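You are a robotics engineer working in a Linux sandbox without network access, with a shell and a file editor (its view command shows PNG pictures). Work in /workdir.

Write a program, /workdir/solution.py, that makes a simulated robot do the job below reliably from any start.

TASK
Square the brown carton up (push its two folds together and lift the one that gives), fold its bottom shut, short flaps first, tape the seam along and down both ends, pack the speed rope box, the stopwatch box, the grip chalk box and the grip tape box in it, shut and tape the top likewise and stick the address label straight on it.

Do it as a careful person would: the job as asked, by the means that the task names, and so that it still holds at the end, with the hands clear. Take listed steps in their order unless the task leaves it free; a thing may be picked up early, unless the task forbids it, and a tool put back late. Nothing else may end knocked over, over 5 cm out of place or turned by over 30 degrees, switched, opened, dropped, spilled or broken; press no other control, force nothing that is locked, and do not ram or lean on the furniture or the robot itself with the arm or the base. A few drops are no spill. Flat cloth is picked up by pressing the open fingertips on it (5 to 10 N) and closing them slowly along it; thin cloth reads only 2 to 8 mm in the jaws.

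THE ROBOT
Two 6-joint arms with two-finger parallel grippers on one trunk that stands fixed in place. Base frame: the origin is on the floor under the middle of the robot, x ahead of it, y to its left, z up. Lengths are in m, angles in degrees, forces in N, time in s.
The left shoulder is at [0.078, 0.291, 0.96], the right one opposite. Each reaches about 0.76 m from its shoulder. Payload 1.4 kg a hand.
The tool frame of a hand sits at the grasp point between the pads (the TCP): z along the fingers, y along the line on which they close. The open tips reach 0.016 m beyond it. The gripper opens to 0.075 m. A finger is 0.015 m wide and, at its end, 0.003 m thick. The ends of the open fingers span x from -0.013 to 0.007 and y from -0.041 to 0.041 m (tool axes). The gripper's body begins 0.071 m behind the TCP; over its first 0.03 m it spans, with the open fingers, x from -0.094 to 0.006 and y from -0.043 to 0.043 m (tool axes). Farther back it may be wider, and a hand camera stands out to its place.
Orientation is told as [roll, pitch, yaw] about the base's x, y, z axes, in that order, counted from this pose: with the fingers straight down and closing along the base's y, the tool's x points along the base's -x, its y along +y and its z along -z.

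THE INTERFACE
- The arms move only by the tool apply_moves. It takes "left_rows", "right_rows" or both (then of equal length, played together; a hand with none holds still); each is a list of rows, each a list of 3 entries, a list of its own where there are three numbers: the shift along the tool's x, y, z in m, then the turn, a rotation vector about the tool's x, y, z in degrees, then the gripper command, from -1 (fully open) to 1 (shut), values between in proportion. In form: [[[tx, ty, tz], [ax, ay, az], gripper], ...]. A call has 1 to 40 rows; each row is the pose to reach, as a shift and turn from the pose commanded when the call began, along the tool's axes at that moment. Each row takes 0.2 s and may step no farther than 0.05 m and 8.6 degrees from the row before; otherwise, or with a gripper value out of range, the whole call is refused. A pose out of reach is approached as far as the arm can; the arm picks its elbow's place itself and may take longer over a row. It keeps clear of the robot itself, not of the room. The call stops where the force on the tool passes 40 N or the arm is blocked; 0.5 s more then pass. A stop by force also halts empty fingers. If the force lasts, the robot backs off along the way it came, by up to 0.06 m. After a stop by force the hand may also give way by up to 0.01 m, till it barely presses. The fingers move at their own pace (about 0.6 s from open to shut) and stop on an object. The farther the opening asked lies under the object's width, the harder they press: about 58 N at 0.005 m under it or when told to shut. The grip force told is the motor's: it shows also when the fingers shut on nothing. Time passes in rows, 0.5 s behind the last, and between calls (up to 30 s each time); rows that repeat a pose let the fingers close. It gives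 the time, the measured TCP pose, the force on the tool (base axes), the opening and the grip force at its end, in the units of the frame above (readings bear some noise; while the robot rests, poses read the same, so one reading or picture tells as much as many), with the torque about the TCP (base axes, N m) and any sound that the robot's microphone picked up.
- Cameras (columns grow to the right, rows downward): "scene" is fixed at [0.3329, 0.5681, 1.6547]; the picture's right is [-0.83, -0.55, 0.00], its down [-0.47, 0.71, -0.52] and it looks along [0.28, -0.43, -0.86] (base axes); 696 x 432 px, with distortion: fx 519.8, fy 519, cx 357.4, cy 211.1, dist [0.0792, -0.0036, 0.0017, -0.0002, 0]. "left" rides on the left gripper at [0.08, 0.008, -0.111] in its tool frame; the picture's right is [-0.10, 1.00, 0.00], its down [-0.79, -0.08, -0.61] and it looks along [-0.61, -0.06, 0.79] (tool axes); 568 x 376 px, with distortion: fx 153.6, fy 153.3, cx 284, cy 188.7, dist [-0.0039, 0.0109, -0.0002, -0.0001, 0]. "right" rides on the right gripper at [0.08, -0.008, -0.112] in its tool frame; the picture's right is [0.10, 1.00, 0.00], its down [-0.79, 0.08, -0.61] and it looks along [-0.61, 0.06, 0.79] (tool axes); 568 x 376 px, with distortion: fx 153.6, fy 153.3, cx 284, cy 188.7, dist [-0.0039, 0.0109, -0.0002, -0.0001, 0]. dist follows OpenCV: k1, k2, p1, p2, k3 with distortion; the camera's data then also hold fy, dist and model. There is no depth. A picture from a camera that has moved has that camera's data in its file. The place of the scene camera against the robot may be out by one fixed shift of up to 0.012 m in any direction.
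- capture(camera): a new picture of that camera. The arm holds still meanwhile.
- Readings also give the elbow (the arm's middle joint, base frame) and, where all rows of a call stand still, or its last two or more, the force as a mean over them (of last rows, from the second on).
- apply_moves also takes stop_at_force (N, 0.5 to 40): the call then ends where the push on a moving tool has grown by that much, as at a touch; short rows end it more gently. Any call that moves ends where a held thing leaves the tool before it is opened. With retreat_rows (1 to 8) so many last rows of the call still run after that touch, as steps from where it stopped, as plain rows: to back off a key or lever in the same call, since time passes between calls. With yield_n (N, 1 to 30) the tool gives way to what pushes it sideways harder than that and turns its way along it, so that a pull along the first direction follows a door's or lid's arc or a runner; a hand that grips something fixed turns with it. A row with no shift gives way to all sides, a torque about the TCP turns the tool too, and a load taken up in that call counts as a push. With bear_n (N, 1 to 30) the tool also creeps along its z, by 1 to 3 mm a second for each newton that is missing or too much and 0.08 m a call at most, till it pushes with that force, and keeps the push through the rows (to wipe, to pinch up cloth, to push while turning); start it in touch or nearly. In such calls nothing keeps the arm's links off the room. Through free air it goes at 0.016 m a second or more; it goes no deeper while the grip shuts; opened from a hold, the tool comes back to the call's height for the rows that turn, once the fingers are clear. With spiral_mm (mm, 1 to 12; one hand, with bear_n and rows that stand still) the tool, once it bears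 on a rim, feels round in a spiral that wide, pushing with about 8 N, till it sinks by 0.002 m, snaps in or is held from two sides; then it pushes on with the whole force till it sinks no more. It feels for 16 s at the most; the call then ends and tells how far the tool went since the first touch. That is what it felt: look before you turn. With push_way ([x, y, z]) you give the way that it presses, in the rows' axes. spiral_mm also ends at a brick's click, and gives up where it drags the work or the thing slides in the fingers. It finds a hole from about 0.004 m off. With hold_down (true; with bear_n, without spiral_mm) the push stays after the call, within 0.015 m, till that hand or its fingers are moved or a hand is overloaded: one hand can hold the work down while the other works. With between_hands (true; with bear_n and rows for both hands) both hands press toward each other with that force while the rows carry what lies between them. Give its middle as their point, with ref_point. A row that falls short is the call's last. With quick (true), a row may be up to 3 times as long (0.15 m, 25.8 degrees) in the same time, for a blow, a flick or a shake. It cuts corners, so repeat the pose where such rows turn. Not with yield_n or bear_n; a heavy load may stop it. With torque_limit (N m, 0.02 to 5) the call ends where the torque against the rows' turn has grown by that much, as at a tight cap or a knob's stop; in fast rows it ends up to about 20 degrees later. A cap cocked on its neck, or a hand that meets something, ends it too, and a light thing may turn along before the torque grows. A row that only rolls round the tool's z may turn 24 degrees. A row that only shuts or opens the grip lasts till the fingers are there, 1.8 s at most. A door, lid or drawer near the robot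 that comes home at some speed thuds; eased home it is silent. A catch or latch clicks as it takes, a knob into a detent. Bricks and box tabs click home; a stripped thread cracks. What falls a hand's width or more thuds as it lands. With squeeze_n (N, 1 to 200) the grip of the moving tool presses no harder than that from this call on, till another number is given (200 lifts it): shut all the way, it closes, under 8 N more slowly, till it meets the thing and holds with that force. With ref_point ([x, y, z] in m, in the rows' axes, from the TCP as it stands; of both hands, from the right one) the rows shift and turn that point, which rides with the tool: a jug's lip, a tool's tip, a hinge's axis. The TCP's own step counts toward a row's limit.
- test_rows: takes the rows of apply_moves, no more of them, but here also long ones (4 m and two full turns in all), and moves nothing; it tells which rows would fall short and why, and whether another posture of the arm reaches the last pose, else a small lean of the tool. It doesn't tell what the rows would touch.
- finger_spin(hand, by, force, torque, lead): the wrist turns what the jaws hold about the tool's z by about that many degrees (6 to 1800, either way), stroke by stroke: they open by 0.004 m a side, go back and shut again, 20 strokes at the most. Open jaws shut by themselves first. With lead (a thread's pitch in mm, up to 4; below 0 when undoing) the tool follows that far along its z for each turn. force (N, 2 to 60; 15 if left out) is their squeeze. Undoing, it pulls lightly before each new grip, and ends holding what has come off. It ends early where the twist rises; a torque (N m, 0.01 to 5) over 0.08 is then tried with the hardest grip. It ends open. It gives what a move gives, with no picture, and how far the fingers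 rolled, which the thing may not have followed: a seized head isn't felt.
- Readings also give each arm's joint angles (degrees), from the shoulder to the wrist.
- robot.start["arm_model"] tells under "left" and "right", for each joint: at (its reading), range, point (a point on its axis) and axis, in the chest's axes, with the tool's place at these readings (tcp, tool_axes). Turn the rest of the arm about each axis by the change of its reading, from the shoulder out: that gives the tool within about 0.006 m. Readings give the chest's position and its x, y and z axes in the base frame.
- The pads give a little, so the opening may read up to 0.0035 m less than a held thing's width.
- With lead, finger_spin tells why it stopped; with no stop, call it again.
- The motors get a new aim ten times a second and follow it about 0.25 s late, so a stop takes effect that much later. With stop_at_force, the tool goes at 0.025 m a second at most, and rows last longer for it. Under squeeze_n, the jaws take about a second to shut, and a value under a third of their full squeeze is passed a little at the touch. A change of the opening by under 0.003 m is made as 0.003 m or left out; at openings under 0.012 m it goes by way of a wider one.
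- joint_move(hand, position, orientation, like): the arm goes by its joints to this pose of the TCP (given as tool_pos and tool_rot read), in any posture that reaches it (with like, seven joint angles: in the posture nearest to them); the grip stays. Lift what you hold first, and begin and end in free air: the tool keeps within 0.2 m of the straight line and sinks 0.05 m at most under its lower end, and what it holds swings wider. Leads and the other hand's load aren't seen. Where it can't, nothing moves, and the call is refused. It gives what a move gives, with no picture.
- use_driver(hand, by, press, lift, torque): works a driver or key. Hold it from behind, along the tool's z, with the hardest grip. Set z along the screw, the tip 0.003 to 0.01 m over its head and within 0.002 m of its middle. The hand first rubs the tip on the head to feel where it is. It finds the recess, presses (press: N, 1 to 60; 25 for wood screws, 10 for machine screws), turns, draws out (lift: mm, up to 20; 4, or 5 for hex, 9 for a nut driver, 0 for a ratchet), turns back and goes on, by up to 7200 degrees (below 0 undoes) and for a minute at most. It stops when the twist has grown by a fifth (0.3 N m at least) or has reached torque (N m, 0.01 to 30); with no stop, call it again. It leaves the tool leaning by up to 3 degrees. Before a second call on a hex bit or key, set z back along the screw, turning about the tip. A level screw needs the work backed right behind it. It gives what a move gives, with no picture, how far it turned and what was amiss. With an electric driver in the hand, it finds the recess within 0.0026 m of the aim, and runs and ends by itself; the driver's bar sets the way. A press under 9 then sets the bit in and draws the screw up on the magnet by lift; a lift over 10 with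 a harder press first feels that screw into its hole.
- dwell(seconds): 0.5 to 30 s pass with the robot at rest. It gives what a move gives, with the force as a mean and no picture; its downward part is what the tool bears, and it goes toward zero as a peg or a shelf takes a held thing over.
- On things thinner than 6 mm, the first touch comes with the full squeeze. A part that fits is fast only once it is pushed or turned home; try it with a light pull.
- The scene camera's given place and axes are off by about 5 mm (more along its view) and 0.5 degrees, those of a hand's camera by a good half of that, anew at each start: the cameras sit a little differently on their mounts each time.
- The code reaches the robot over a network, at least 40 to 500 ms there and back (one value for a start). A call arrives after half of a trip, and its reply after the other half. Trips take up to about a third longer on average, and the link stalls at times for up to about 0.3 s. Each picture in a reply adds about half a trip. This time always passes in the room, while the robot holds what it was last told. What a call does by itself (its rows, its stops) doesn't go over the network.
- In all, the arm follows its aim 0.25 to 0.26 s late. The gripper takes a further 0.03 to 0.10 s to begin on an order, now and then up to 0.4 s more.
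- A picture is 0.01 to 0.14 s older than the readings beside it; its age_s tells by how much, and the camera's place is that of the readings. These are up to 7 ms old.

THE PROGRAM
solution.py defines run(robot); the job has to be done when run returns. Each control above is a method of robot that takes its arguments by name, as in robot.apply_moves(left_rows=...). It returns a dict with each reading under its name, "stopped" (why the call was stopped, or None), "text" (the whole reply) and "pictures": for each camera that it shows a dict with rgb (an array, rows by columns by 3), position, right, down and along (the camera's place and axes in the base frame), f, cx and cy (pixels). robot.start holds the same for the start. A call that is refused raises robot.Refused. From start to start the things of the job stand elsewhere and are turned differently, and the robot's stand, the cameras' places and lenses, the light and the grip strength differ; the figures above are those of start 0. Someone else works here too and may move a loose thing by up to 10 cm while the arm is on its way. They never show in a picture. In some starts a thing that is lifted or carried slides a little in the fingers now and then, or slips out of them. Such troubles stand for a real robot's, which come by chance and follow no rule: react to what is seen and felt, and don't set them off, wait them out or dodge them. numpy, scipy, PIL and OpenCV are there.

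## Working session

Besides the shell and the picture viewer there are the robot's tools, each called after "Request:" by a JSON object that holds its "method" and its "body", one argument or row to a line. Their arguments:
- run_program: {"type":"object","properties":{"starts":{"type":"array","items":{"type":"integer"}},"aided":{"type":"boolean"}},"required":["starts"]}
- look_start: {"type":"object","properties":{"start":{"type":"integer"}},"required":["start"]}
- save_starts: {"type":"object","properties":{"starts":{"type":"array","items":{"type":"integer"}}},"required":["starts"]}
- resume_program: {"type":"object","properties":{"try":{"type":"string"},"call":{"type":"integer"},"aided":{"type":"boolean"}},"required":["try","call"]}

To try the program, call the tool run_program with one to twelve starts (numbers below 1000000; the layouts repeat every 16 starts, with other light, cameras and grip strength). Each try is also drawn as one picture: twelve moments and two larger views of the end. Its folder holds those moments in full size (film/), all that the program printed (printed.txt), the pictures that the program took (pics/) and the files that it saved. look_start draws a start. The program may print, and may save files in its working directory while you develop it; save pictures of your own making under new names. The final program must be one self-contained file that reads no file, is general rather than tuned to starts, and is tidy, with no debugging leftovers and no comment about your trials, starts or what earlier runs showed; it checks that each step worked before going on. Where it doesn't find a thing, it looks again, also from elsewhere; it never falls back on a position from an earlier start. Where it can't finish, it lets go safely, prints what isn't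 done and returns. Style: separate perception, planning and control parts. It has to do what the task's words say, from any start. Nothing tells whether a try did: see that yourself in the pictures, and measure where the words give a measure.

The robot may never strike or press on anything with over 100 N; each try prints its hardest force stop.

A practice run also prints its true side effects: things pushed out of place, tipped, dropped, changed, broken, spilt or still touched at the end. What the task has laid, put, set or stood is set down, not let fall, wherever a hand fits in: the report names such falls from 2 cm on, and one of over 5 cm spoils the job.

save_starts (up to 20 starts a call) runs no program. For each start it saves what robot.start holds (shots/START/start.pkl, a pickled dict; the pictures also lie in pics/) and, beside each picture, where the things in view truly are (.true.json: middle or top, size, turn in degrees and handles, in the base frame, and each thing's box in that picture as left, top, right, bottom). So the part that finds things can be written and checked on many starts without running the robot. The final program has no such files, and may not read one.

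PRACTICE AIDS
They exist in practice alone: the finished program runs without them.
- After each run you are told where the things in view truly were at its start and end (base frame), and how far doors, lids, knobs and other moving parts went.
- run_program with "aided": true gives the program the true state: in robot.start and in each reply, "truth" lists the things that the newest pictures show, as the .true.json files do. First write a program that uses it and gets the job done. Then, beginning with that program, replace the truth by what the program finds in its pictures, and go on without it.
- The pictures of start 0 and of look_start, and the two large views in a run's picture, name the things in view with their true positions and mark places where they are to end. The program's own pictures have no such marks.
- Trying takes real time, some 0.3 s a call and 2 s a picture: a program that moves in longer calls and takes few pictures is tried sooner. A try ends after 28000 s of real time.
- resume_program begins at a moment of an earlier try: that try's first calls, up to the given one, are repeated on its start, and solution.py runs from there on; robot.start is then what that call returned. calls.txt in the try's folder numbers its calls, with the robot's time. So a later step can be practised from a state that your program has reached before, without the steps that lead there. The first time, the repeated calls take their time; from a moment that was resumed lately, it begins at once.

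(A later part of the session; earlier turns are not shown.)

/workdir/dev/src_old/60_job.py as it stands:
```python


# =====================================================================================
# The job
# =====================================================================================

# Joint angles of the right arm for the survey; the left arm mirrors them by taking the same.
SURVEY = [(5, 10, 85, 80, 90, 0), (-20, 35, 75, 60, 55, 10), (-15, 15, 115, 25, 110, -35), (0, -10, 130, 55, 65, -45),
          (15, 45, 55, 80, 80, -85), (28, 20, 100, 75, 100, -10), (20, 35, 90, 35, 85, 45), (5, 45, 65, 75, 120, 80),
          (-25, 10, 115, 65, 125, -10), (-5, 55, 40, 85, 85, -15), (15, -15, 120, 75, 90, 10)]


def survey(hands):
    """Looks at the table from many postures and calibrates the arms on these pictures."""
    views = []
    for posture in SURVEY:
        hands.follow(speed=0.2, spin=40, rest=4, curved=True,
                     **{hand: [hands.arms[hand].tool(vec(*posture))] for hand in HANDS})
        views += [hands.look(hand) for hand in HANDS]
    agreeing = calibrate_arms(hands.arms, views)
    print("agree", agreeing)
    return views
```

```bash
cd /workdir; cat dev/src/35_worker.py dev/src/60_job.py
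```

```text
# =====================================================================================
# Control: going about, looking, taking and setting down
# =====================================================================================

# Joint angles for the survey, the same for both arms, and what is added to them from round to round.
SURVEY = [(5, 10, 85, 80, 90, 0), (-20, 35, 75, 60, 55, 10), (-15, 15, 115, 25, 110, -35), (0, -10, 130, 55, 65, -45),
          (15, 45, 55, 80, 80, -85), (28, 20, 100, 75, 100, -10), (20, 35, 90, 35, 85, 45), (5, 45, 65, 75, 120, 80),
          (-25, 10, 115, 65, 125, -10), (-5, 55, 40, 85, 85, -15), (15, -15, 120, 75, 90, 10), (-15, 10, 85, 65, 90, 0)]
SURVEY_CHANGES = [(0, 0, 0, 0, 0, 0), (3, -3, -3, 4, -8, 12), (-2, -5, 0, -6, 8, -12)]


class Cargo:
    """A thing in the jaws, in the tool's frame, with the opening that it gave and the place that it was taken from."""

    def __init__(self, name, origin, grasp, width):
        self.name, self.origin, self.width = name, origin, width
        self.thing = origin.but(pose=grasp.inverse())

    @property
    def grasp(self):
        return self.thing.pose.inverse()


class Worker:
    """Joins eyes, plans and hands, and keeps what is known of the things."""

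    def __init__(self, robot):
        self.hands, self.things = Hands(robot), {}
        self.planner = Planner(self.hands.arms, self.things)
        self.cargo, self.pinching, self.first_seen, self.packed = {}, set(), {}, {}
        self.lens, self.neutral = {}, {}

    @property
    def carton(self):
        return self.things["carton"]

    def idle(self, hand):
        return hand not in self.cargo and hand not in self.pinching and not self.hands.push[hand].any()

    def until(self, done, act, what, tries=3):
        """Acts until it is seen to be done; picks itself up after mishaps."""
        for _ in range(tries):
            if done():
                return
            try:
                act()
            except Failed as mishap:
                print(f"While trying to {what}: {mishap}")
                self.recover()
        if not done():
            raise Failed(f"could not {what}")

    def recover(self):
        """Takes the hands off everything but what they still carry, and looks at the carton and at anything dropped."""
        dropped = []
        for hand in HANDS:
            if hand in self.cargo and not self.holds(hand):
                cargo, tool = self.cargo[hand], self.hands.pose(hand)
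                dropped.append(cargo.name)
                self.release(hand, cargo.origin.put(*tool.at(cargo.thing.pose.p)[:2], (tool @ cargo.thing.pose).yaw))
            with contextlib.suppress(Failed):
                self.back_off(hand)
        with contextlib.suppress(Failed):
            self.look("carton", *self.carton.likely_upsets(), flaps=self.carton.loose_flaps())
            for name in dropped:
                thing = self.look(name)
                if isinstance(thing, Box) and self.carton.surrounds(thing.pose.p):
                    self.stow(thing)

    def back_off(self, hand):
        hands = self.hands
        hands.move(hand, Way(push=FREE))
        hands.relieve(hand)
        if hand not in self.cargo:
            hands.load[hand] = None
            self.pinching.discard(hand)
            if hands.opening(hand) > 0.001:
                hands.set_jaws(hand, min(WIDE, hands.opening(hand) + 0.012))
        tool = hands.target(hand)
        if tool.p[2] < 0.98:
            hands.move(hand, Way(tool) + (0.05 * Z - 0.03 * tool.R[:, 2]), speed=0.06)

    # ---- free motion

    def limbs(self):
        hands = self.hands
        return {hand: Limb(hands.arms[hand], hands.aim[hand], hands.jaws[hand] if hand not in self.cargo else self.cargo[hand].width,
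                           thing_balls(self.cargo[hand].thing) if hand in self.cargo else NOTHING) for hand in HANDS}

    def go(self, **ways):
        """Takes the hands through free air to these waypoints; an idle hand makes room."""
        hands = self.hands
        goals = {hand: hands.reach(hand, way.pose_for(hands.arms[hand])) for hand, way in ways.items()}
        limbs = self.limbs()
        plan, slack = self.planner.routes(limbs, goals)
        for hand in set(HANDS) - set(ways):
            crowded = apart(limbs[hand].balls(), limbs[OTHER[hand]].at(goals[OTHER[hand]]).balls()) < 0.06
            if (slack < 0 or crowded) and self.idle(hand) and abs(limbs[hand].angles - PARK).max() > 1:
                roomy = self.planner.routes(limbs, {hand: PARK, **goals})
                plan, slack = roomy if roomy[1] > min(slack, 0) - 0.005 else (plan, slack)
        if slack < -0.035:
            raise Failed("there is no free way for the hands")
        for hand, postures in plan:
            path = [Way(hands.arms[hand].tool(posture), push=FREE) for posture in postures]
            jaws = ways[hand].jaws if hand in ways and hand not in self.cargo else None
            hands.move(hand, *path, Way(jaws=jaws), curved=True, speed=0.12 if hand in self.cargo else 0.2, spin=40, rest=2)

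    def take_posture(self, **postures):
        self.go(**{hand: Way(self.hands.arms[hand].tool(posture)) for hand, posture in postures.items()})

    def park(self, *hands):
        self.take_posture(**dict.fromkeys(hands, PARK))

    # ---- looking

    def survey(self):
        """Looks at the table from many postures, calibrates the arms and finds all things; looks again while one is missing."""
        hands, views = self.hands, []
        for change in SURVEY_CHANGES:
            for posture in np.add(SURVEY, change):
                hands.follow(speed=0.2, spin=40, rest=4, curved=True, **{hand: [hands.arms[hand].tool(posture)] for hand in HANDS})
                views += [hands.picture(hand) for hand in HANDS]
            self.stock(views)
            missing = [name for name in ("carton", "mat", "tape gun", "label feeder", *Box.KINDS) if not self.things.get(name)]
            if not missing:
                return
        raise Failed(f"the {missing[0]} is nowhere to be seen")

    def stock(self, views):
        for view in views:
            self.lens[view.name] = copy.copy(view)
            self.lens[view.name].clear_to = np.where(view.hidden, 0, 9).astype(np.float32)
        for hand in HANDS:
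            self.neutral[hand] = np.median(np.vstack([view.table_tints() for view in views if view.name == hand]), 0)
        for view in views:
            view.balance(self.neutral[view.name])
        self.things.update(take_stock(self.hands.arms, views))
        for hand in HANDS:
            self.hands.aim_at_rest(hand)
        self.first_seen = dict(self.things)

    def picture(self, hand):
        view = self.hands.picture(hand)
        view.balance(self.neutral[hand])
        return view

    def view(self, hand, points, hiding, earlier=(), facing=None):
        """A picture of these points; an idle hand first goes where it sees them well, and otherwise than the earlier views."""
        if self.idle(hand):
            limbs = self.limbs()
            posture = self.planner.lookout(limbs[hand], limbs[OTHER[hand]], self.lens[hand], points, hiding,
                                           [view.pose.p for view in earlier], facing)
            if posture is not limbs[hand].angles:
                self.take_posture(**{hand: posture})
        return self.picture(hand)

    def in_sight(self, name):
        """All other things that may hide the named one."""
        held = [cargo.thing.but(pose=self.hands.pose(hand) @ cargo.thing.pose) for hand, cargo in self.cargo.items() if cargo.name != name]
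        return self.planner.others(name) + held + [box.but(pose=self.carton.pose @ box.pose) for box in self.packed.values()]

    def look(self, name, *guesses, hands=HANDS, views=(), flaps=None):
        """Finds a thing anew, at one of the guesses or around the first, and looks again from elsewhere until it has."""
        guesses, views = guesses or (self.things[name],), list(views)
        self.things[name] = guesses[0]
        for extent, turns in ((0.12, 30), (0.12, 30), (0.2, 90), (0.35, 180)):
            known = self.in_sight(name)
            for hand in hands if not views or extent > 0.12 else ():
                views.append(self.view(hand, guesses[0].corners(), hulls(known), views))
            found = self.identify(name, guesses, views, known, extent, turns, flaps)
            if found:
                self.things[name] = found
                return found
            views, hands = (views, HANDS) if extent > 0.12 else ([], hands)
        raise Failed(f"the {name} is nowhere to be seen")

    def identify(self, name, guesses, views, known, extent, turns, flaps):
        found = recognise(guesses, views, known, extent, turns)
        return fit_carton(found, views, known, flaps or {}) if found and name == "carton" else found

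    def confirm(self, name, *hands):
        """Makes sure, from where the hands are about to take hold, that the thing has not been moved."""
        before, poses = self.things[name], [self.hands.target(hand) for hand in hands]
        found = self.look(name, hands=hands, views=[self.picture(hand) for hand in hands])
        distance, angle = found.pose.gap(before.pose)
        if distance > 0.015 or angle > 10:
            raise Failed(f"the {name} has been moved")
        if any(pose.gap(self.hands.target(hand))[0] > 0.001 for hand, pose in zip(hands, poses)):
            self.go(**{hand: Way(pose) for hand, pose in zip(hands, poses)})
        return found

    def check_cargo(self, hand, views):
        """Takes over how the thing lies in the jaws, and returns the grasp."""
        cargo = self.cargo[hand]
        found = fit_in_hand(cargo.thing, self.hands.pose(hand), views, hulls(self.in_sight(cargo.name)))
        if not self.holds(hand):
            raise Failed(f"the {cargo.name} has slipped out of the fingers")
        if found.support > found.SUPPORT:
            cargo.thing = found
        return cargo.grasp

    def sees_tape(self):
        """Whether the tape is seen to run along the seam and well down both end walls."""
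        carton, hiding = self.carton, hulls(self.in_sight("carton"))
        views = [self.view(hand, tape_track(carton, stretch)[0].reshape(-1, 3), hiding, facing=carton.pose.R @ facing)
                 for hand, stretch, facing in (("right", (0.105, 0.15), X), ("left", (-0.15, 0.1), unit(Z - X)))]
        carton = self.look("carton", views=views)
        return self.judge_tape(carton, views, hiding)

    def judge_tape(self, carton, views, hiding):
        return True

    def look_inside(self):
        """Finds out, from above, how the packed boxes lie."""
        views = [self.picture("right"), self.view("left", self.carton.corners(), [])]
        carton = self.look("carton", hands=["left"], views=views)
        self.packed = self.judge_inside(carton, views, self.packed)

    def judge_inside(self, carton, views, packed):
        return fit_contents(carton, views, packed)

    def finish(self):
        """Sets down whatever is still held, and takes the hands clear."""
        for hand in HANDS:
            with contextlib.suppress(Failed):
                if not self.idle(hand):
                    self.back_off(hand)
                if hand in self.cargo:
                    self.put_back(hand)
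        with contextlib.suppress(Failed):
            self.park(*HANDS)

    # ---- taking and setting down

    def holds(self, hand):
        return self.hands.opening(hand) > 0.5 * self.cargo[hand].width

    def descend(self, hand, pose, back, within=0.002):
        """Brings the hand exactly to a pose, from this far back."""
        hands = self.hands
        hands.move(hand, Way(pose) + back, rest=2)
        hands.settle(hand, within=within)
        hands.move(hand, pose, speed=0.05, rest=2)
        if -hands.lag(hand) @ unit(back) > 0.008 or np.linalg.norm(hands.lag(hand)) > 0.016:
            raise Failed("the fingers met something")

    def pick(self, hand, name, grasp, width, squeeze, back=Z):
        """Takes hold of a thing; the grasp is a waypoint in its frame."""
        self.go(**{hand: Way(self.things[name].pose @ grasp.pose, grasp.jaws) + 0.09 * back})
        thing = self.confirm(name, hand)
        self.descend(hand, thing.pose @ grasp.pose, 0.04 * back, 0.006 if isinstance(thing, Box) else 0.002)
        opening = self.hands.grip(hand, squeeze)
        if not width - 0.005 < opening < width + 0.012:
            raise Failed(f"the fingers did not get hold of the {name}")
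        self.cargo[hand], self.things[name] = Cargo(name, thing, grasp.pose, opening), None
        self.hands.load[hand] = thing.WEIGHT, grasp.pose.local(thing.CENTRE_OF_MASS)

    def release(self, hand, thing):
        self.things[self.cargo.pop(hand).name], self.hands.load[hand] = thing, None

    def stow(self, box):
        """From now on the box belongs to the carton's contents."""
        self.packed[box.name], self.things[box.name] = box.but(pose=self.carton.pose.inverse() @ box.pose), None

    def set_down(self, hand, thing, jaws):
        """Lowers what the hand holds from just above this place, lets go of it and rises."""
        hands, pose = self.hands, thing.pose @ self.cargo[hand].grasp
        hands.lower(hand, Way(pose + 0.002 * Z))
        self.release(hand, thing)
        hands.move(hand, hands.target(hand) - 0.002 * Z, Way(jaws=jaws), rest=4)
        hands.move(hand, Way(hands.target(hand)) + 0.07 * Z)

    def carry(self, hand, thing, jaws):
        """Carries what the hand holds to this place, low over the table, and sets it down."""
        self.hands.shift(hand, 0.03 * Z)
        self.go(**{hand: Way(thing.pose @ self.cargo[hand].grasp) + 0.03 * Z})
        self.set_down(hand, thing, jaws)

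    def put_back(self, hand):
        self.carry(hand, self.cargo[hand].origin, min(WIDE, self.cargo[hand].width + 0.03))

    def pinch(self, hand, pose_on, back, jaws=0.05, squeeze=30):
        """Takes hold of a flap at pose_on(carton)."""
        self.go(**{hand: Way(pose_on(self.carton), jaws) + back})
        self.hands.move(hand, pose_on(self.carton), speed=0.06, rest=2)
        self.close_on_flap(hand, squeeze)

    def close_on_flap(self, hand, squeeze, widest=0.01):
        self.pinching.add(hand)
        if not 0.001 < self.hands.grip(hand, squeeze) < widest:
            raise Failed("the fingers did not get hold of the flap")

    def unpinch(self, hand, away, openings=(0.015, 0.03)):
        self.hands.move(hand, *[Way(jaws=opening, push=FREE) for opening in openings], rest=2)
        self.pinching.discard(hand)
        self.hands.shift(hand, away, speed=0.08)


# =====================================================================================
# The job as a whole
# =====================================================================================

STEPS = (("finding the things", Worker.survey), ("squaring the carton up", square_up), ("folding the bottom shut", fold_bottom),
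         ("taping the bottom", tape_seam), ("turning the carton over", turn_over), ("packing the boxes", pack),
         ("folding the top shut", fold_top), ("taping the top", tape_seam), ("putting the tape gun back", return_gun),
         ("sticking the label on", stick_label))


def run(robot):
    worker = Worker(robot)
    for k, (_, step) in enumerate(STEPS):
        try:
            step(worker)
        except Exception as trouble:
            print(f"Stopped: {trouble}. Not done: {', '.join(what for what, _ in STEPS[k:])}.")
            break
    worker.finish()
```

```bash
cd /workdir; cat dev/src/30_control.py
```

```text
# =====================================================================================
# Control: motion of the two hands
# =====================================================================================

class Hands:
    """Moves the hands along paths of true poses, making up for the joints' offsets, give and friction."""

    FRICTION, LOAD_FRICTION = vec(0.45, 0.33, 0.3, 0.75, 0.7, 0.75), 0.17
    STIFFNESS, GREATEST_GIVE = np.radians(vec(80, 80, 80, 10, 10, 10)), vec(9.6, 9.6, 9.6, 13, 25, 13)

    def __init__(self, robot):
        self.robot, self.reading, self.heard = robot, robot.start, []
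        self.arms = {hand: Arm(hand) for hand in HANDS}
        self.sent = {hand: self.read_pose(hand) for hand in HANDS}
        self.jaws = {hand: WIDE for hand in HANDS}
        self.load = {hand: None for hand in HANDS}
        self.aim, self.lead, self.trim, self.push = {}, {}, {}, {}
        for hand, arm in self.arms.items():
            arm.mount = arm.nominal_mount = self.sent[hand].inverse() @ Camera(robot.start["pictures"][hand]).pose
            self.aim_at_rest(hand)

    # ---- readings

    def call(self, control, **arguments):
        reply = getattr(self.robot, control)(**arguments)
        if "left_tool_pos" in reply:
            self.reading = reply
        self.heard += [word for line in re.findall(r"heard: (.*)", reply["text"]) for word in re.findall(r"\w+", line)]
        return reply

    def read_pose(self, hand):
        return Pose(self.reading[hand + "_tool_pos"], from_rpy(*self.reading[hand + "_tool_rot"]))

    def readings(self, hand):
        return np.delete(np.array(self.reading[hand + "_joint angles"], float), 2)

    def opening(self, hand):
        return self.reading[hand + "_width"]

    def torques(self, hand, angles, wrench):
        """The joints' torques that exert this wrench and bear what the hand carries."""
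        arm = self.arms[hand]
        if self.load[hand]:
            weight, centre = self.load[hand]
            wrench = wrench + weight * np.r_[Z, np.cross(arm.tool(angles).R @ centre, Z)]
        return arm.jacobian(angles).T @ wrench

    def angles(self, hand):
        """The joints' true angles."""
        arm = self.arms[hand]
        angles = self.readings(hand) + arm.offsets
        return angles - arm.FLEX * (arm.weight(angles) + self.torques(hand, angles, self.push[hand]))

    def pose(self, hand):
        """Where the tool truly is."""
        return self.arms[hand].tool(self.angles(hand))

    def target(self, hand):
        """Where the tool was last told to be."""
        return self.arms[hand].tool(self.aim[hand])

    def lag(self, hand):
        """By how much the fingertips fall short of their target."""
        return self.target(hand).at(TIP) - self.pose(hand).at(TIP)

    def exerted(self, hand):
        """The force that the tool exerts, from how far the joints are held back."""
        arm, angles = self.arms[hand], self.angles(hand)
        told = Arm(hand).solve(self.sent[hand]) - self.lead[hand] - self.trim[hand]
        torque = self.STIFFNESS * (told - self.readings(hand)) - self.torques(hand, angles, np.zeros(6))
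        J = arm.jacobian(angles)
        at_tip = J[:3] + np.cross(J[3:].T, arm.tool(angles).R @ TIP).T
        weight = 1 / (self.STIFFNESS * self.FRICTION + self.LOAD_FRICTION * abs(arm.weight(angles)))
        return np.linalg.lstsq(at_tip.T * weight[:, None], torque * weight, rcond=None)[0]

    def picture(self, hand):
        """A view from a hand's camera, with the robot's own parts marked in it."""
        view, arm, other = View(self.call("capture", camera=hand)["pictures"][hand], hand), self.arms[hand], OTHER[hand]
        view.angles, view.pose = self.angles(hand) - arm.offsets, self.pose(hand) @ arm.mount
        view.hidden = gripper_mask(view, arm, self.opening(hand))
        own = arm_balls(arm, self.angles(hand), self.opening(hand))[-11:]
        view.mark_robot(np.vstack([own, arm_balls(self.arms[other], self.angles(other), self.opening(other))]))
        return view

    # ---- motion

    def aim_at_rest(self, hand):
        self.lead[hand], self.trim[hand], self.push[hand] = np.zeros((3, 6))
        self.aim[hand] = self.angles(hand)

    def order(self, hand, angles, wrench):
        """The readings to ask for, friction aside, to stand at these angles with this wrench; and the friction there."""
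        arm, torques = self.arms[hand], self.torques(hand, angles, wrench)
        borne = arm.weight(angles) + torques
        return (angles - arm.offsets + arm.FLEX * borne + torques / self.STIFFNESS,
                self.FRICTION + self.LOAD_FRICTION * abs(borne) / self.STIFFNESS)

    def bearable(self, hand, angles, wrench):
        """As much of the wrench as the joints can exert without the robot taking the arm for blocked."""
        idle, friction = self.order(hand, angles, np.zeros(6))
        give = (1 + self.LOAD_FRICTION) * abs(self.order(hand, angles, wrench)[0] - idle)
        return wrench / max(1, (give / (self.GREATEST_GIVE - friction)).max())

    def play(self, tracks, rest=1, **options):
        """Plays tracks of (angles, jaws, wrench), one entry a row, for one hand or both together."""
        rows = {}
        for hand, track in tracks.items():
            arm, lead, trim = self.arms[hand], self.lead[hand], self.trim[hand]
            last, rows[hand] = self.order(hand, self.aim[hand], self.push[hand])[0], []
            for angles, jaws, wrench in track + track[-1:] * rest:
                order, friction = self.order(hand, angles, wrench)
                lead = np.clip(lead + 6 * (order - last), -friction, friction)
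                trim, last = trim * np.exp(-abs(order - last) / 12), order
                rows[hand].append((arm.nominal(np.clip(order + lead + trim, arm.LOW + 0.3, arm.HIGH - 0.3)), jaws))
            self.aim[hand], self.lead[hand], self.trim[hand], self.push[hand] = angles, lead, trim, wrench
        steps, last = [], {hand: self.sent[hand] for hand in tracks}
        for row in zip(*rows.values()):
            gaps = np.array([last[hand].gap(pose) for hand, (pose, _) in zip(tracks, row)])
            parts = int((gaps / (0.048, 8.3)).max()) + 1
            steps += [{hand: (last[hand].blend(pose, k / parts), jaws) for hand, (pose, jaws) in zip(tracks, row)}
                      for k in range(1, parts + 1)]
            last = {hand: pose for hand, (pose, _) in zip(tracks, row)}
        for begin in range(0, len(steps), 40):
            self.send(steps[begin:begin + 40], options)

    def send(self, steps, options):
        arguments = {}
        for hand in steps[0]:
            back = self.sent[hand].inverse()
            moves = [(back @ step[hand][0], step[hand][1]) for step in steps]
            arguments[hand + "_rows"] = [[move.p.tolist(), rotvec(move.R).tolist(), float(np.clip(1 - 2 * jaws / WIDE, -1, 1))]
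                                         for move, jaws in moves]
            self.sent[hand], self.jaws[hand] = steps[-1][hand]
        try:
            reply = self.call("apply_moves", **arguments, **options)
            trouble = reply["stopped"] or "out of reach" in reply["text"] and "a pose was out of reach"
        except self.robot.Refused as refusal:
            trouble = str(refusal)
        if trouble:
            for hand in HANDS:
                self.resync(hand)
            raise Failed(trouble)

    def resync(self, hand):
        """Makes the commanded pose known again after a call that ended early."""
        pose = self.read_pose(hand)
        with contextlib.suppress(self.robot.Refused):
            self.call("joint_move", hand=hand, position=pose.p.tolist(), orientation=to_rpy(pose.R).tolist(),
                      like=list(self.reading[hand + "_joint angles"]))
        self.sent[hand] = pose
        self.aim_at_rest(hand)

    def follow(self, speed=0.12, spin=30.0, rest=1, curved=False, options=None, **paths):
        """Moves through waypoints (poses or Ways), given per hand; both hands keep in step.

        Legs are straight, or with `curved` straight in joint space."""
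        tracks = {hand: [] for hand in paths}
        state = {hand: (self.target(hand), self.aim[hand], self.jaws[hand], self.push[hand]) for hand in paths}
        for ways in zip(*paths.values()):
            goal, count = {}, 1
            for hand, way in zip(paths, ways):
                way = way if isinstance(way, Way) else Way(way)
                before, angles_before, jaws, wrench_before = state[hand]
                pose = way.pose_for(self.arms[hand]) if way.pose else before
                angles = self.reach(hand, pose) if way.pose else angles_before
                wrench = wrench_before if way.push is None else np.r_[way.push, np.cross(pose.R @ way.at, way.push)]
                goal[hand] = (pose, angles, jaws if way.jaws is None else way.jaws, self.bearable(hand, angles, wrench))
                distance, angle = before.gap(pose)
                seconds = max(distance / speed, angle / spin, abs(angles - angles_before).max() / (1.5 * spin),
                              np.linalg.norm((wrench - wrench_before)[:3]) / 12)
                count = max(count, int(np.ceil(seconds / 0.2 - 1e-3)))
            for hand in paths:
                (a, qa, _, wa), (b, qb, jaws, wb) = state[hand], goal[hand]
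                tracks[hand] += [(qa + t * (qb - qa) if curved or a is b else self.reach(hand, a.blend(b, t)),
                                  jaws, wa + t * (wb - wa)) for t in np.arange(1, count + 1) / count]
            state = goal
        for hand, track in tracks.items():
            (before, _, _), (angles, jaws, wrench) = ([(self.aim[hand], 0, 0)] + track)[-2:]
            track[-1:-1] = [(before + t * (angles - before), jaws, wrench) for t in (0.6, 0.88) if rest]
        self.play(tracks, rest, **(options or {}))

    def reach(self, hand, pose):
        angles = self.arms[hand].solve(pose)
        if self.arms[hand].margin(angles) < -4:
            raise Failed(f"the {hand} hand cannot reach {np.round(pose.p, 3).tolist()}")
        return angles

    def move(self, hand, *waypoints, **settings):
        self.follow(**{hand: waypoints}, **settings)

    def together(self, *moments, **settings):
        """Moves through moments, each of which gives the waypoints of the hands by name."""
        self.follow(**{hand: [moment[hand] for moment in moments] for hand in moments[0]}, **settings)

    def shift(self, hand, by, **settings):
        self.move(hand, self.arms[hand].eased(self.target(hand) + by), **settings)

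    def settle(self, *hands, within=0.002):
        """In free air, trims away what the hands are off their targets."""
        for _ in range(3):
            off = [hand for hand in hands if np.linalg.norm(self.lag(hand)) > within]
            if not off:
                return
            for hand in off:
                error, friction = self.aim[hand] - self.angles(hand), self.order(hand, self.aim[hand], self.push[hand])[1]
                way, astray = np.sign(error), abs(error) > 0.12
                ahead = np.clip(way * (self.lead[hand] + self.trim[hand] + error), 0.8 * friction, friction + 1.5)
                self.lead[hand] = np.where(astray, way * friction, self.lead[hand])
                self.trim[hand] = np.where(astray, way * (ahead - friction), self.trim[hand])
            self.follow(**{hand: [Way()] for hand in off})

    def relieve(self, hand):
        """Stops the hand pressing on whatever holds it off its target; returns whether anything did."""
        lag = self.lag(hand)
        if np.linalg.norm(lag) > 0.008:
            self.move(hand, Way(self.target(hand) - lag + 0.002 * unit(lag), push=FREE), speed=0.05, rest=2)
        return np.linalg.norm(lag) > 0.008

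    def lower(self, hand, way):
        """Goes to a waypoint bit by bit, and stays where something bears the hand first; returns whether it got there."""
        start, goal = self.target(hand), way.pose_for(self.arms[hand])
        for share in np.linspace(0, 1, 2 + int(start.gap(goal)[0] / 0.011))[1:]:
            self.move(hand, start.blend(goal, share), speed=0.04, rest=2)
            if self.lag(hand)[2] < -0.007 and self.relieve(hand):
                return False
        return True

    def set_jaws(self, hand, *openings):
        self.move(hand, *[Way(jaws=opening) for opening in openings], rest=3)

    def grip(self, hand, squeeze):
        """Shuts the jaws with this force and returns the opening at which they stopped."""
        self.move(hand, Way(jaws=SHUT), rest=6, options={"squeeze_n": squeeze})
        return self.opening(hand)
```

```bash
cd /workdir; sed -n 330,600p dev/src/40_skills.py
```

```text
            angles[hand] = push.angle(hands.pose(hand), ahead[hand])
            moments[hand] = np.clip(moments[hand] + 0.008 * sign * (ahead[hand] - angles[hand]), 0.1, 0.5)
        if all(sign * (goal - angle) < 5 for angle in angles.values()) or max(np.linalg.norm(hands.lag(hand)) for hand in pushes) > 0.03:
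            return


def crease_short_flap(worker, hand):
    """One hand holds the open tube by a long flap; the other overbends a short flap, so that it stays about shut.

    Until a short flap stands between the long ones, a push at its middle would shear the tube: it begins next to the held wall."""
    hands, holder, wall = worker.hands, OTHER[hand], 1 - SIDE[hand]
    if holder not in worker.pinching:
        worker.pinch(holder, lambda carton: side_pinch(carton, holder, 2 + SIDE[hand]), 0.06 * Z, WIDE, 20)
        hands.move(holder, Way(push=-2 * Z))
    if hand in worker.pinching:
        worker.unpinch(hand, 0.06 * Z - 0.02 * SIDE[hand] * Y, (0.015, 0.03, 0.045, 0.06))
        worker.look("carton")
    square, start, aside = worker.carton.sheared(90, 2 + SIDE[hand]), worker.carton.upper[wall], max(worker.carton.upper[::2]) < 25
    first, push = short_flap_push(square, hand, ASIDE * aside), short_flap_push(square, hand)

    def ease_off(path, *angles):
        hands.together(*[{hand: path.way(angle), holder: Way(push=-2 * Z)} for angle in angles], speed=0.05)

    worker.go(**{hand: first.way(start, gap=0.06, beyond=0.04 * (start < 30))})
    hands.move(hand, first.way(start, gap=0.018), speed=0.06)
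    hands.settle(hand)
    if aside:
        swing(hands, {hand: first}, start, 50, holder)
        start = 26
        ease_off(first, 35, start)
        hands.move(hand, first.way(start, gap=0.012), push.way(start, gap=0.012), speed=0.06, rest=2)
    swing(hands, {hand: push}, start, 140, holder)
    ease_off(push, 110, 90, 75)
    hands.move(hand, push.way(70, gap=0.06))
    worker.things["carton"] = square
    look_at_flaps(worker, {wall: 80})


def press_top_short_flaps(worker):
    hands, pushes = worker.hands, top_short_flap_pushes(worker.carton)
    start = min(worker.carton.upper[::2])
    worker.go(**shifted(flaps_pushed(pushes, start, gap=0.025), 0.06 * Z))
    hands.together(flaps_pushed(pushes, start, gap=0.012), speed=0.06, rest=2)
    swing(hands, pushes, start, 128)
    hands.together(*[flaps_pushed(pushes, angle) for angle in (105, 85, 70)], speed=0.05)
    hands.together(flaps_pushed(pushes, 65, gap=0.05))
    look_at_flaps(worker, {0: 74, 2: 74})


def turned_flap(carton, wall, angle):
    pose = end_pinch(carton, wall, angle)
    return Way(pose, push=-4 * Z * (angle > 0), at=pose.local(carton.pose.at(-0.075, 0, 0.05)))


def turn_long_flap(worker, wall, bend=60):
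    """The left hand turns a long flap over the short ones and keeps hold of it; for the first, the right hand holds these down."""
    hands, carton, start = worker.hands, worker.carton, worker.carton.upper[wall]
    outward = carton.hinge(wall).R @ rx(-start) @ Z
    worker.pinch("left", lambda _: end_pinch(carton, wall, start), 0.045 * outward - 0.03 * carton.pose.R[:, 0] * (start > -30))
    if start < -10:
        hands.move("left", *[turned_flap(carton, wall, angle) for angle in np.linspace(start, 0, 6)[1:]], spin=20, rest=2)
    if wall == 1:
        worker.things["carton"] = carton.folded({wall: max(start, 0)})
        worker.go(right=presser(carton) + 0.1 * Z)
        hands.move("right", presser(carton) + 0.03 * Z, presser(carton).pushing(-3 * Z), speed=0.06, rest=3)
    for angles in ((5, 10, 20), (30, 40), (50, 56, bend)):
        hands.move("left", *[turned_flap(carton, wall, max(angle, start)) for angle in angles], spin=20, rest=3)
    if wall == 1:
        hands.move("right", presser(carton) + (0.02 * Z - 0.01 * carton.pose.R[:, 1]), presser(carton) + 0.08 * Z, speed=0.08)
    worker.things["carton"] = carton.folded({wall: bend})


def crease_long_flap(worker, wall):
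    """Let go, a long flap springs back by half of its greatest bend."""
    hands, carton = worker.hands, worker.carton
    turn_long_flap(worker, wall, 68)
    if wall == 1:
        hands.move("right", presser(carton) + (0.1 * Z - 0.15 * carton.pose.R[:, 1]), speed=0.08)
    hands.move("left", turned_flap(carton, wall, 38).pushing(FREE), spin=25, rest=2)
    worker.unpinch("left", 0.02 * Z - 0.055 * carton.pose.R[:, 0], (0.012, 0.025))
    worker.things["carton"] = carton
    look_at_flaps(worker, {wall: 34})


def take_over_flap(worker, push):
    """The right fingertip takes a long flap over from the left hand and presses it shut."""
    worker.hands.move("right", push.way(57, gap=0.03), push.way(57), push.way(57, 0.18), speed=0.06, rest=2)
    worker.unpinch("left", off_the_end(worker.carton, worker.hands.target("left")), (0.012,))
    worker.hands.move("right", push.way(70, 0.3), push.way(80, 0.35), push.way(92, 0.48), speed=0.04, rest=2)


def crease_spread_flap(worker):
    """A flap that has been spread springs back so far that it has to be shut all the way, to keep the short flaps down."""
    carton, push = worker.carton, covering_push(worker.carton)
    turn_long_flap(worker, 1)
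    take_over_flap(worker, push)
    worker.hands.move("right", push.way(70, 0.1), push.way(50), push.way(30), push.way(30, gap=0.02, beyond=0.04), speed=0.05)
    worker.things["carton"] = carton
    look_at_flaps(worker, {1: 28})


def press_long_flaps(worker):
    hands, pushes = worker.hands, long_flap_pushes(worker.carton)
    start = min(worker.carton.upper[1::2]) - 3
    worker.go(**shifted(flaps_pushed(pushes, start, gap=0.015), 0.04 * Z))
    hands.together(flaps_pushed(pushes, start, gap=0.012), speed=0.06, rest=2)
    for angle, moment in ((start + 7, 0.1), (max(45, start + 15), 0.25), (60, 0.32), (75, 0.33), (92, 0.4)):
        hands.together(flaps_pushed(pushes, angle, moment), speed=0.04)
    hands.together(flaps_pushed(pushes, 70), flaps_pushed(pushes, 50), speed=0.05)
    hands.together(shifted(flaps_pushed(pushes, 45, gap=0.03), 0.02 * Z))
    look_at_flaps(worker, {1: 48, 3: 48})


def taping_needs(carton):
    taping = Taping(carton, GUN_TAPING_GRASP)
    first, second = [Taping.APPROACH[1], Taping.FIRST_HALF[-1]], [Taping.SECOND_HALF[1], Taping.LAST_WALL[-1], Taping.CUT[-1]]
    guns = [Gun(taping.way(*row).pose @ GUN_TAPING_GRASP.inverse()) for row in Taping.APPROACH + Taping.leaving(62)[:1]]
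    return [carton] + guns, taping.moments(second, steadying(carton)) + taping.moments(first, astride(carton, 90))


def sealing_needs(carton, bend):
    shapes, moments = taping_needs(carton)
    moments += [{"left": Way(end_pinch(carton, 1, angle), SHUT), "right": presser(carton)} for angle in (0, bend)]
    return shapes, moments + [{"left": Way(end_pinch(carton, wall, angle), SHUT)}
                              for wall in (1, 3) for angle in (min(0, carton.upper[wall]), bend)]


def sealing_place(worker):
    return worker.carton.put(max(0.487, mat_front(worker) + 0.09), -0.065, -33)


def fold_bottom(worker):
    for hand, side in SIDE.items():
        worker.until(lambda: worker.carton.upper[1 - side] > 62, lambda: crease_short_flap(worker, hand), "fold a short flap")

    def pose_on(carton):
        return side_pinch(carton, "left", 3)

    def needs(carton):
        shapes, moments = sealing_needs(carton, 68)
        return shapes, moments + [flaps_pushed(long_flap_pushes(carton), angle) for angle in (28, 92)] + [{"left": Way(pose_on(carton), SHUT)}]

    bring(worker, sealing_place(worker), needs, functools.partial(tow, hand="left", pose_on=pose_on, weight=0), (0, -5, 5, -10, 10), 1)
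    for wall in (1, 3):
        worker.until(lambda: worker.carton.upper[wall] > 18, lambda: crease_long_flap(worker, wall), "fold a long flap")
    worker.until(lambda: min(worker.carton.upper[1::2]) > 41, lambda: press_long_flaps(worker), "press the long flaps down")


def fold_top(worker):
    def needs(carton):
        shapes, moments = sealing_needs(carton, 60)
        pushes, near = top_short_flap_pushes(carton), long_flap_pushes(carton)["right"]
        for wall, push in ((1, covering_push(carton)), (3, near)):
            pose = end_pinch(carton, wall, 60)
            moments += [{"left": Way(pose) + shift, "right": push.way(57)} for shift in (FREE, off_the_end(carton, pose))]
        moments += [{"left": astride(carton, 25, True), "right": near.way(90)}]
        return shapes, moments + [flaps_pushed(pushes, angle) for angle in (0, 128)] + [{"right": Way(towing_pinch(carton), SHUT)}]

    bring(worker, sealing_place(worker), needs, functools.partial(tow, hand="right", pose_on=towing_pinch, weight=2), (0, -5, 5, -10, 10), 1)
    worker.until(lambda: min(worker.carton.upper[::2]) > 50, lambda: press_top_short_flaps(worker), "fold the short flaps")
    worker.until(lambda: worker.carton.upper[1] > 18, lambda: crease_spread_flap(worker), "fold a long flap")


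# =====================================================================================
# The job: taping
# =====================================================================================

GUN_JAWS, GUN_HANDLE = 0.06, 0.0217


def take_gun(worker, grasp):
    if "right" not in worker.cargo:
        worker.pick("right", "tape gun", Way(grasp, GUN_JAWS), GUN_HANDLE, 200, -(worker.things["tape gun"].pose @ grasp).R[:, 2])


def put_gun(worker, place):
    worker.carry("right", place, GUN_JAWS)
    worker.look("tape gun", hands=["right"], views=[worker.picture("right")])


def shift_gun(worker, place, what):
    def there():
        gun = worker.things["tape gun"]
        return gun is not None and gun.pose.gap(place.pose)[0] < 0.015 and gun.pose.gap(place.pose)[1] < 8

    def act():
        take_gun(worker, GUN_CARRYING_GRASP)
        put_gun(worker, place)

    worker.until(there, act, what, 4)


def gun_needs(gun):
    grasps = (GUN_CARRYING_GRASP, GUN_TAPING_GRASP, GUN_TAPING_GRASP @ Pose(-0.09 * Z))
    return [gun], [{"right": Way(gun.pose @ grasp, GUN_JAWS)} for grasp in grasps]


def lay_gun_ready(worker):
    """Turns the gun on the table, so that the hand can take it the other way round."""
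    gun, planner = worker.things["tape gun"], worker.planner
    if planner.merit("tape gun", gun, gun_needs) < 0.5:
        wish = gun.put(max(min(gun.pose.p[0], 0.46), mat_front(worker) + 0.08), min(gun.pose.p[1], mat_right(worker) - 0.14), 58)
        shift_gun(worker, planner.station("tape gun", wish, gun_needs, (0, -6, 6, -12, 12)), "lay the tape gun ready")


def bring_flaps_together(worker):
    """Flaps that stand too far apart for the left hand's span are brought down one after the other."""
    hands, carton = worker.hands, worker.carton
    start, push = carton.upper[1] - 3, long_flap_pushes(carton)["right"]
    turn_long_flap(worker, 3)
    worker.go(right=push.way(57, gap=0.05))
    take_over_flap(worker, push)
    worker.things["carton"] = carton.folded({3: 90})
    worker.go(left=astride(carton, start, True) + (0.04 * Z + 0.01 * carton.pose.R[:, 1]))
    hands.move("left", astride(carton, start, True) + 0.008 * carton.pose.R[:, 1], speed=0.05)
    hands.move("left", *[astride(carton, angle, True, 7.0 * (angle - start) / (90 - start)) for angle in np.linspace(start, 90, 8)],
               speed=0.04, rest=2)
    hands.follow(left=[Way(push=holding_down(carton))], right=[Way(push=FREE)], rest=2)
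    hands.move("right", push.way(90, gap=0.05) + 0.03 * Z, speed=0.08)


def press_flaps_together(worker):
    hands, carton = worker.hands, worker.carton
    start = min(np.mean(carton.upper[1::2]), 80) - 3
    worker.go(left=astride(carton, start) + 0.04 * Z)
    hands.move("left", astride(carton, start) + 0.005 * Z, speed=0.05)
    stages = ((45, 0.15), (55, 0.3), (65, 0.55), (75, 0.75), (85, 0.9), (90, 1))
    hands.move("left", *[astride(carton, max(angle, start)).pushing(share * holding_down(carton)) for angle, share in stages],
               speed=0.04, rest=3)


def hold_flaps_shut(worker):
    (press_flaps_together if min(worker.carton.upper[1::2]) > 40 else bring_flaps_together)(worker)
    if worker.hands.lag("left")[2] < -0.012:
        raise Failed("the long flaps did not go down")
    worker.look("carton", worker.carton.folded(SHUT_FLAPS))


def run_gun_along(worker):
    """The tape rips as it unrolls, about once in 27 mm, and snaps when it is cut. Returns whether it was laid in one piece."""
    hands, carton = worker.hands, worker.carton

    def play(force, *stages):
        hands.heard.clear()
        for rows in stages:
            hands.together(*taping.moments(rows, Way(push=force)), speed=0.04, rest=2)
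        return [sound for sound in hands.heard if sound in ("rip", "snap")]

    worker.go(right=Taping(carton, worker.cargo["right"].grasp).way(*Taping.APPROACH[0]))
    taping = Taping(carton, worker.check_cargo("right", [worker.picture(hand) for hand in HANDS]))
    if play(holding_down(carton), Taping.APPROACH, *[[row] for row in Taping.FIRST_WALL[:-3]], Taping.FIRST_WALL[-3:])[-1:] != ["rip"]:
        raise Failed("the tape did not stick")
    sounds = play(holding_down(carton), Taping.FIRST_HALF)
    over, beside = hands.target("left"), steadying(carton)
    hands.move("left", Way(push=FREE), over + carton.pose.R @ (-0.015, 0, 0.02), Way(over + carton.pose.R @ (-0.028, 0.05, 0.025), SHUT),
               beside + 0.025 * Z, speed=0.08)
    hands.move("left", beside.pushing(FREE), beside, speed=0.05, rest=2)
    sounds += play(beside.push, Taping.SECOND_HALF, Taping.LAST_WALL[:3], Taping.LAST_WALL[3:])
    for row in Taping.CUT:
        if "snap" in play(beside.push, [row]):
            break
    play(beside.push, Taping.leaving(row[2]))
    hands.move("left", Way(push=FREE), beside + 0.06 * Z)
    return sounds[:8] == ["rip"] * 8


def tape_seam(worker):
    taped = []

    def act():
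        if "right" in worker.cargo:
```

```bash
cd /workdir; sed -n 600,850p dev/src/40_skills.py
```

```text
        if "right" in worker.cargo:
            put_gun(worker, worker.cargo["right"].origin)
        bring(worker, sealing_place(worker), taping_needs, slide_by_the_sides, (0, -5, 5, -10, 10), -0.4)
        lay_gun_ready(worker)
        worker.park("right")
        hold_flaps_shut(worker)
        take_gun(worker, GUN_TAPING_GRASP)
        worker.hands.shift("right", 0.06 * Z, rest=2)
        in_one_piece = run_gun_along(worker)
        worker.park("left")
        put_gun(worker, worker.cargo["right"].origin)
        taped.append(worker.sees_tape() and in_one_piece)

    worker.until(lambda: any(taped), act, "tape the seam")


def return_gun(worker):
    shift_gun(worker, worker.first_seen["tape gun"], "put the tape gun back")


# =====================================================================================
# The job: turning the carton over and packing it
# =====================================================================================

def turned_over(carton):
    """The carton that rests on its shut end, seen from its other end."""
    return Carton(carton.pose @ Pose(FREE, ry(180)), 180 - carton.shear, lower=(90,) * 4)


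def tumbling_needs(carton):
    shapes, moments = [], []
    while carton.pose.R[2, 2] > -0.7:
        tumble = Tumble(carton, carton)
        shapes += [tumble.turned(0), tumble.turned(45)]
        moments += [tumble.hold(angle) for angle in (0, 90)]
        carton = tumble.turned(90)
    upright = turned_over(carton)
    return shapes + [upright.folded({1: -110, 3: -110})], moments + [flaps_pushed(spreading_pushes(upright), angle) for angle in (0, -124)]


def tumbling_place(worker):
    carton = worker.carton
    x, y, _ = vec(max(0.45, mat_front(worker) + 0.075), -0.07, 0) - carton.pose.at(Tumble.CENTRE)
    return carton.varied(x, y, -carton.heading)


def tumble_once(worker):
    hands, carton = worker.hands, worker.carton
    tumble = Tumble(carton, worker.planner.station("carton", tumbling_place(worker), tumbling_needs))
    take_by_the_sides(worker, functools.partial(tumble.hold, 0, 0))
    hands.load.update(left=(0.45, TIP), right=(0.45, TIP))
    hands.together(*[tumble.hold(angle, 0.012) for angle in (0, 10, 20, 30, 40, 50, 60, 70, 80, 85)], speed=0.06, rest=2)
    worker.things["carton"] = tumble.turned(90)
    leave_the_sides(worker, functools.partial(tumble.hold, 90, 0))
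    worker.look("carton", tumble.turned(90), tumble.turned(0), carton)


def spread_long_flaps(worker):
    hands, pushes = worker.hands, spreading_pushes(worker.carton)
    start = max(worker.carton.upper[1::2])
    worker.go(**flaps_pushed(pushes, start, gap=0.002, beyond=0.067))
    hands.together(flaps_pushed(pushes, start, gap=0.009, beyond=0.027), flaps_pushed(pushes, start, gap=0.009), speed=0.05)
    swing(hands, pushes, start, -124)
    hands.together(flaps_pushed(pushes, -100, 0.1), flaps_pushed(pushes, -75), flaps_pushed(pushes, -60),
                   flaps_pushed(pushes, -60, gap=0.03, beyond=0.017), speed=0.05)
    look_at_flaps(worker, {1: -62, 3: -62})


def turn_over(worker):
    bring(worker, tumbling_place(worker), tumbling_needs, slide_by_the_sides, content=1)
    worker.until(lambda: worker.carton.pose.R[2, 2] < -0.9, lambda: tumble_once(worker), "turn the carton over", 5)
    worker.things["carton"] = turned_over(worker.carton)
    worker.until(lambda: max(worker.carton.upper[1::2]) < -45, lambda: spread_long_flaps(worker), "spread the long flaps")


def taking_needs(box):
    way = Way(box.pose @ Packing.grasp(box), WIDE)
    return [box], [{"right": way}]


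def handing_needs(box):
    shapes, moments = taking_needs(box)
    return shapes, moments + [{"left": Way(box.pose @ box_grasp(box, 0, 0.02, -15), WIDE)}]


def facing_ahead(box):
    return box.put(*box.pose.p[:2], wrap(box.pose.yaw, 180))


def hand_over(worker, name):
    """Brings a box to where the right hand can take it as it is to be packed."""
    def spot():
        wish = box_at(worker, name, max(0.38, mat_front(worker) + 0.05), worker.carton.pose.p[1] + 0.235, 0)
        return worker.planner.station(name, wish, handing_needs, (0, 15, 30, -15))

    shift_box(worker, name, spot, lambda box: worker.planner.merit(name, facing_ahead(box), taking_needs) > 0.25, 8)


def take_box(worker, name):
    hand_over(worker, name)
    if name not in worker.packed:
        box = worker.things[name] = facing_ahead(worker.things[name])
        worker.pick("right", name, Way(Packing.grasp(box), WIDE), box.size[1], 25)
        worker.hands.shift("right", 0.03 * Z)


def put_in(worker, name):
    hands, cargo = worker.hands, worker.cargo["right"]
    worker.go(right=Packing(worker.carton, worker.packed).descent(cargo.thing, cargo.grasp)[0])
    views = [worker.picture("right"), worker.view("left", worker.carton.corners(), [])]
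    packing = Packing(worker.look("carton", hands=["left"], views=views), worker.packed)
    *above, floor = packing.descent(cargo.thing, worker.check_cargo("right", views))
    worker.park("left")
    hands.move("right", *above, speed=0.08, rest=2)
    hands.settle("right")
    hands.lower("right", floor)
    worker.release("right", None)
    worker.stow(cargo.thing.but(pose=packing.place(cargo.thing)))
    hands.set_jaws("right", cargo.thing.size[1] + 0.008)
    hands.move("right", Way(hands.target("right")) + 0.025 * Z, *packing.way_out())
    worker.look_inside()


def shove_rope(worker):
    hands, packing = worker.hands, Packing(worker.carton, worker.packed)
    ways = packing.shove()
    worker.pinch("left", packing_pinch, 0.05 * Z)
    worker.go(right=ways[0])
    hands.move("right", *ways[1:3], speed=0.06, rest=2)
    hands.move("right", *ways[3:5], speed=0.03, rest=2)
    hands.move("right", ways[5], *packing.way_out(0.012))
    worker.unpinch("left", 0.04 * Z + 0.04 * worker.carton.pose.R[:, 1])
    worker.look_inside()


def part_boxes(worker):
    """Opens the jaws between two boxes, to make room for the last."""
    hands, packing = worker.hands, Packing(worker.carton, worker.packed)
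    above, between = packing.parting()
    worker.go(right=packing.way_out()[-1])
    worker.park("left")
    hands.move("right", Way(jaws=SHUT), packing.way_out()[0], above, speed=0.08, rest=3)
    hands.settle("right")
    if packing.gap()[1] > 0.01 and hands.lower("right", between):
        hands.set_jaws("right", *np.arange(0.015, 0.076, 0.006))
        hands.move("right", Way(jaws=0.05))
    hands.move("right", *packing.way_out())
    worker.look_inside()


def packing_needs(carton):
    packing, moments = Packing(carton), [{"right": Way(towing_pinch(carton), SHUT)}]
    for name in Packing.ORDER[:3]:
        box = Box(name, carton.pose)
        moments += [{"right": packing.descent(box, Packing.grasp(box))[k]} for k in (1, -1)]
    return [carton], moments + [{"right": way, "left": Way(packing_pinch(carton), SHUT)} for way in packing.shove()[2:5:2]]


def pack(worker):
    def packing():
        return Packing(worker.carton, worker.packed)

    wish = worker.carton.put(max(0.42, mat_front(worker) + 0.06), max(mat_right(worker) + 0.11, -0.26), 0)
    bring(worker, wish, packing_needs, functools.partial(tow, hand="right", pose_on=towing_pinch, weight=Carton.WEIGHT), (0, 8, -8, 16), 1)
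    for name in Packing.ORDER:
        with contextlib.suppress(Failed):  # without room on the floor, a box comes to rest on the others
            if name == Packing.CHALK:
                worker.until(lambda: packing().room_beside_rope() > 0.094, lambda: shove_rope(worker), "shove the rope to the wall")
            if name == Packing.WATCH:
                worker.until(lambda: packing().gap()[1] > 0.072, lambda: part_boxes(worker), "part the boxes", 2)
        worker.until(lambda: name in worker.packed, lambda: (put_in if worker.cargo else take_box)(worker, name), f"pack the {name}", 8)


# =====================================================================================
# The job: the label
# =====================================================================================

def label_taking(label):
    """The right hand at the label that stands out of the feeder, and on its way back."""
    stages = ((0, 0), (0.02, 0.003), (0.05, 0.008), (0.09, 0.02))
    return [Way(label.pose @ label_grasp(25) + label.pose.R @ (-far, 0, high), SHUT) for far, high in stages]


def labelling_needs(worker, carton):
    place, taking = label_place(carton), [{"right": way} for way in label_taking(worker.things["label feeder"].label())]
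    laying = {"right": Way(place @ label_grasp(35), SHUT), "left": label_press(place)}
    return [carton], [laying, side_hold(carton)], worker.planner.room_for([], taking)


def take_label(worker):
    hands, back = worker.hands, -worker.things["label feeder"].pose.R[:, 0]
    worker.go(right=Way(label_taking(worker.things["label feeder"].label())[0].pose, 0.03) + (0.05 * back + 0.06 * Z))
    label = worker.confirm("label feeder", "right").label()
    at, *away = label_taking(label)
    worker.descend("right", at.pose, 0.04 * back)
    if hands.grip("right", 15) < 0.0001:
        raise Failed("the fingers did not get hold of the address label")
    worker.cargo["right"] = Cargo("address label", label, label_grasp(0), hands.opening("right"))
    hands.move("right", *away, speed=0.03)


def lay_label(worker):
    """The left fingertip tacks the label's free end down before the jaws let go."""
    hands, tilt = worker.hands, label_grasp(35) @ label_grasp(0).inverse()
    held = Label(label_place(worker.carton) @ tilt + 0.05 * Z)
    worker.go(right=Way(held.pose @ worker.cargo["right"].grasp, loose=True))
    views = []
    for _ in range(2):
        views.append(worker.view("left", np.vstack([held.corners()] * 4 + [worker.carton.corners()[:32]]), [], views, held.pose.R[:, 2]))
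    place = label_place(worker.look("carton", hands=["left"], views=views))
    pose = place @ tilt @ worker.check_cargo("right", views) + 0.008 * Z
    worker.go(left=label_press(place) + (0.06 * Z + 0.02 * Y))
    worker.descend("right", pose, 0.035 * Z)
    hands.move("left", label_press(place) + 0.02 * Z, label_press(place), Way(push=-5 * Z), speed=0.05, rest=3)
    worker.release("right", Label(place))
    hands.set_jaws("right", 0.012)
    hands.move("right", pose - 0.03 * place.R[:, 0], speed=0.03)
    hands.shift("right", 0.08 * Z - 0.03 * Y)
    worker.park("right")


def press_label(worker):
    hands, place = worker.hands, worker.things["address label"].pose
    if hands.target("left").gap(label_press(place).pose)[0] > 0.03:
        worker.go(left=label_press(place) + 0.04 * Z)
    for x, y in ((0, 0), (-0.028, 0.015), (-0.028, -0.015), (0.03, -0.015), (0.03, 0.015)):
        hands.move("left", Way(push=FREE), Way(hands.target("left")) + 0.012 * Z, label_press(place, x, y) + 0.012 * Z,
                   label_press(place, x, y), Way(push=-5 * Z), speed=0.05, rest=2)
    hands.move("left", Way(push=FREE), label_press(place) + 0.07 * Z)
    return worker.look("address label")


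def stick_label(worker):
    pressed = []

    def laid():
        label = worker.things.get("address label")
        return label is not None and worker.carton.surrounds(label.pose.p) and label.pose.p[2] > worker.carton.pose.p[2] + 0.04

    wish = worker.carton.put(*worker.carton.pose.p[:2], 0)
    bring(worker, wish, functools.partial(labelling_needs, worker), slide_by_the_sides, (0, -10, 10, -20, 20), 0.8)
    worker.until(laid, lambda: (lay_label if worker.cargo else take_label)(worker), "lay the label on", 6)
    worker.until(lambda: pressed, lambda: pressed.append(press_label(worker)), "press the label down", 2)
    if abs(wrap(pressed[0].pose.yaw - worker.carton.heading, 180)) > 6:
        raise Failed("the label is not straight")
```

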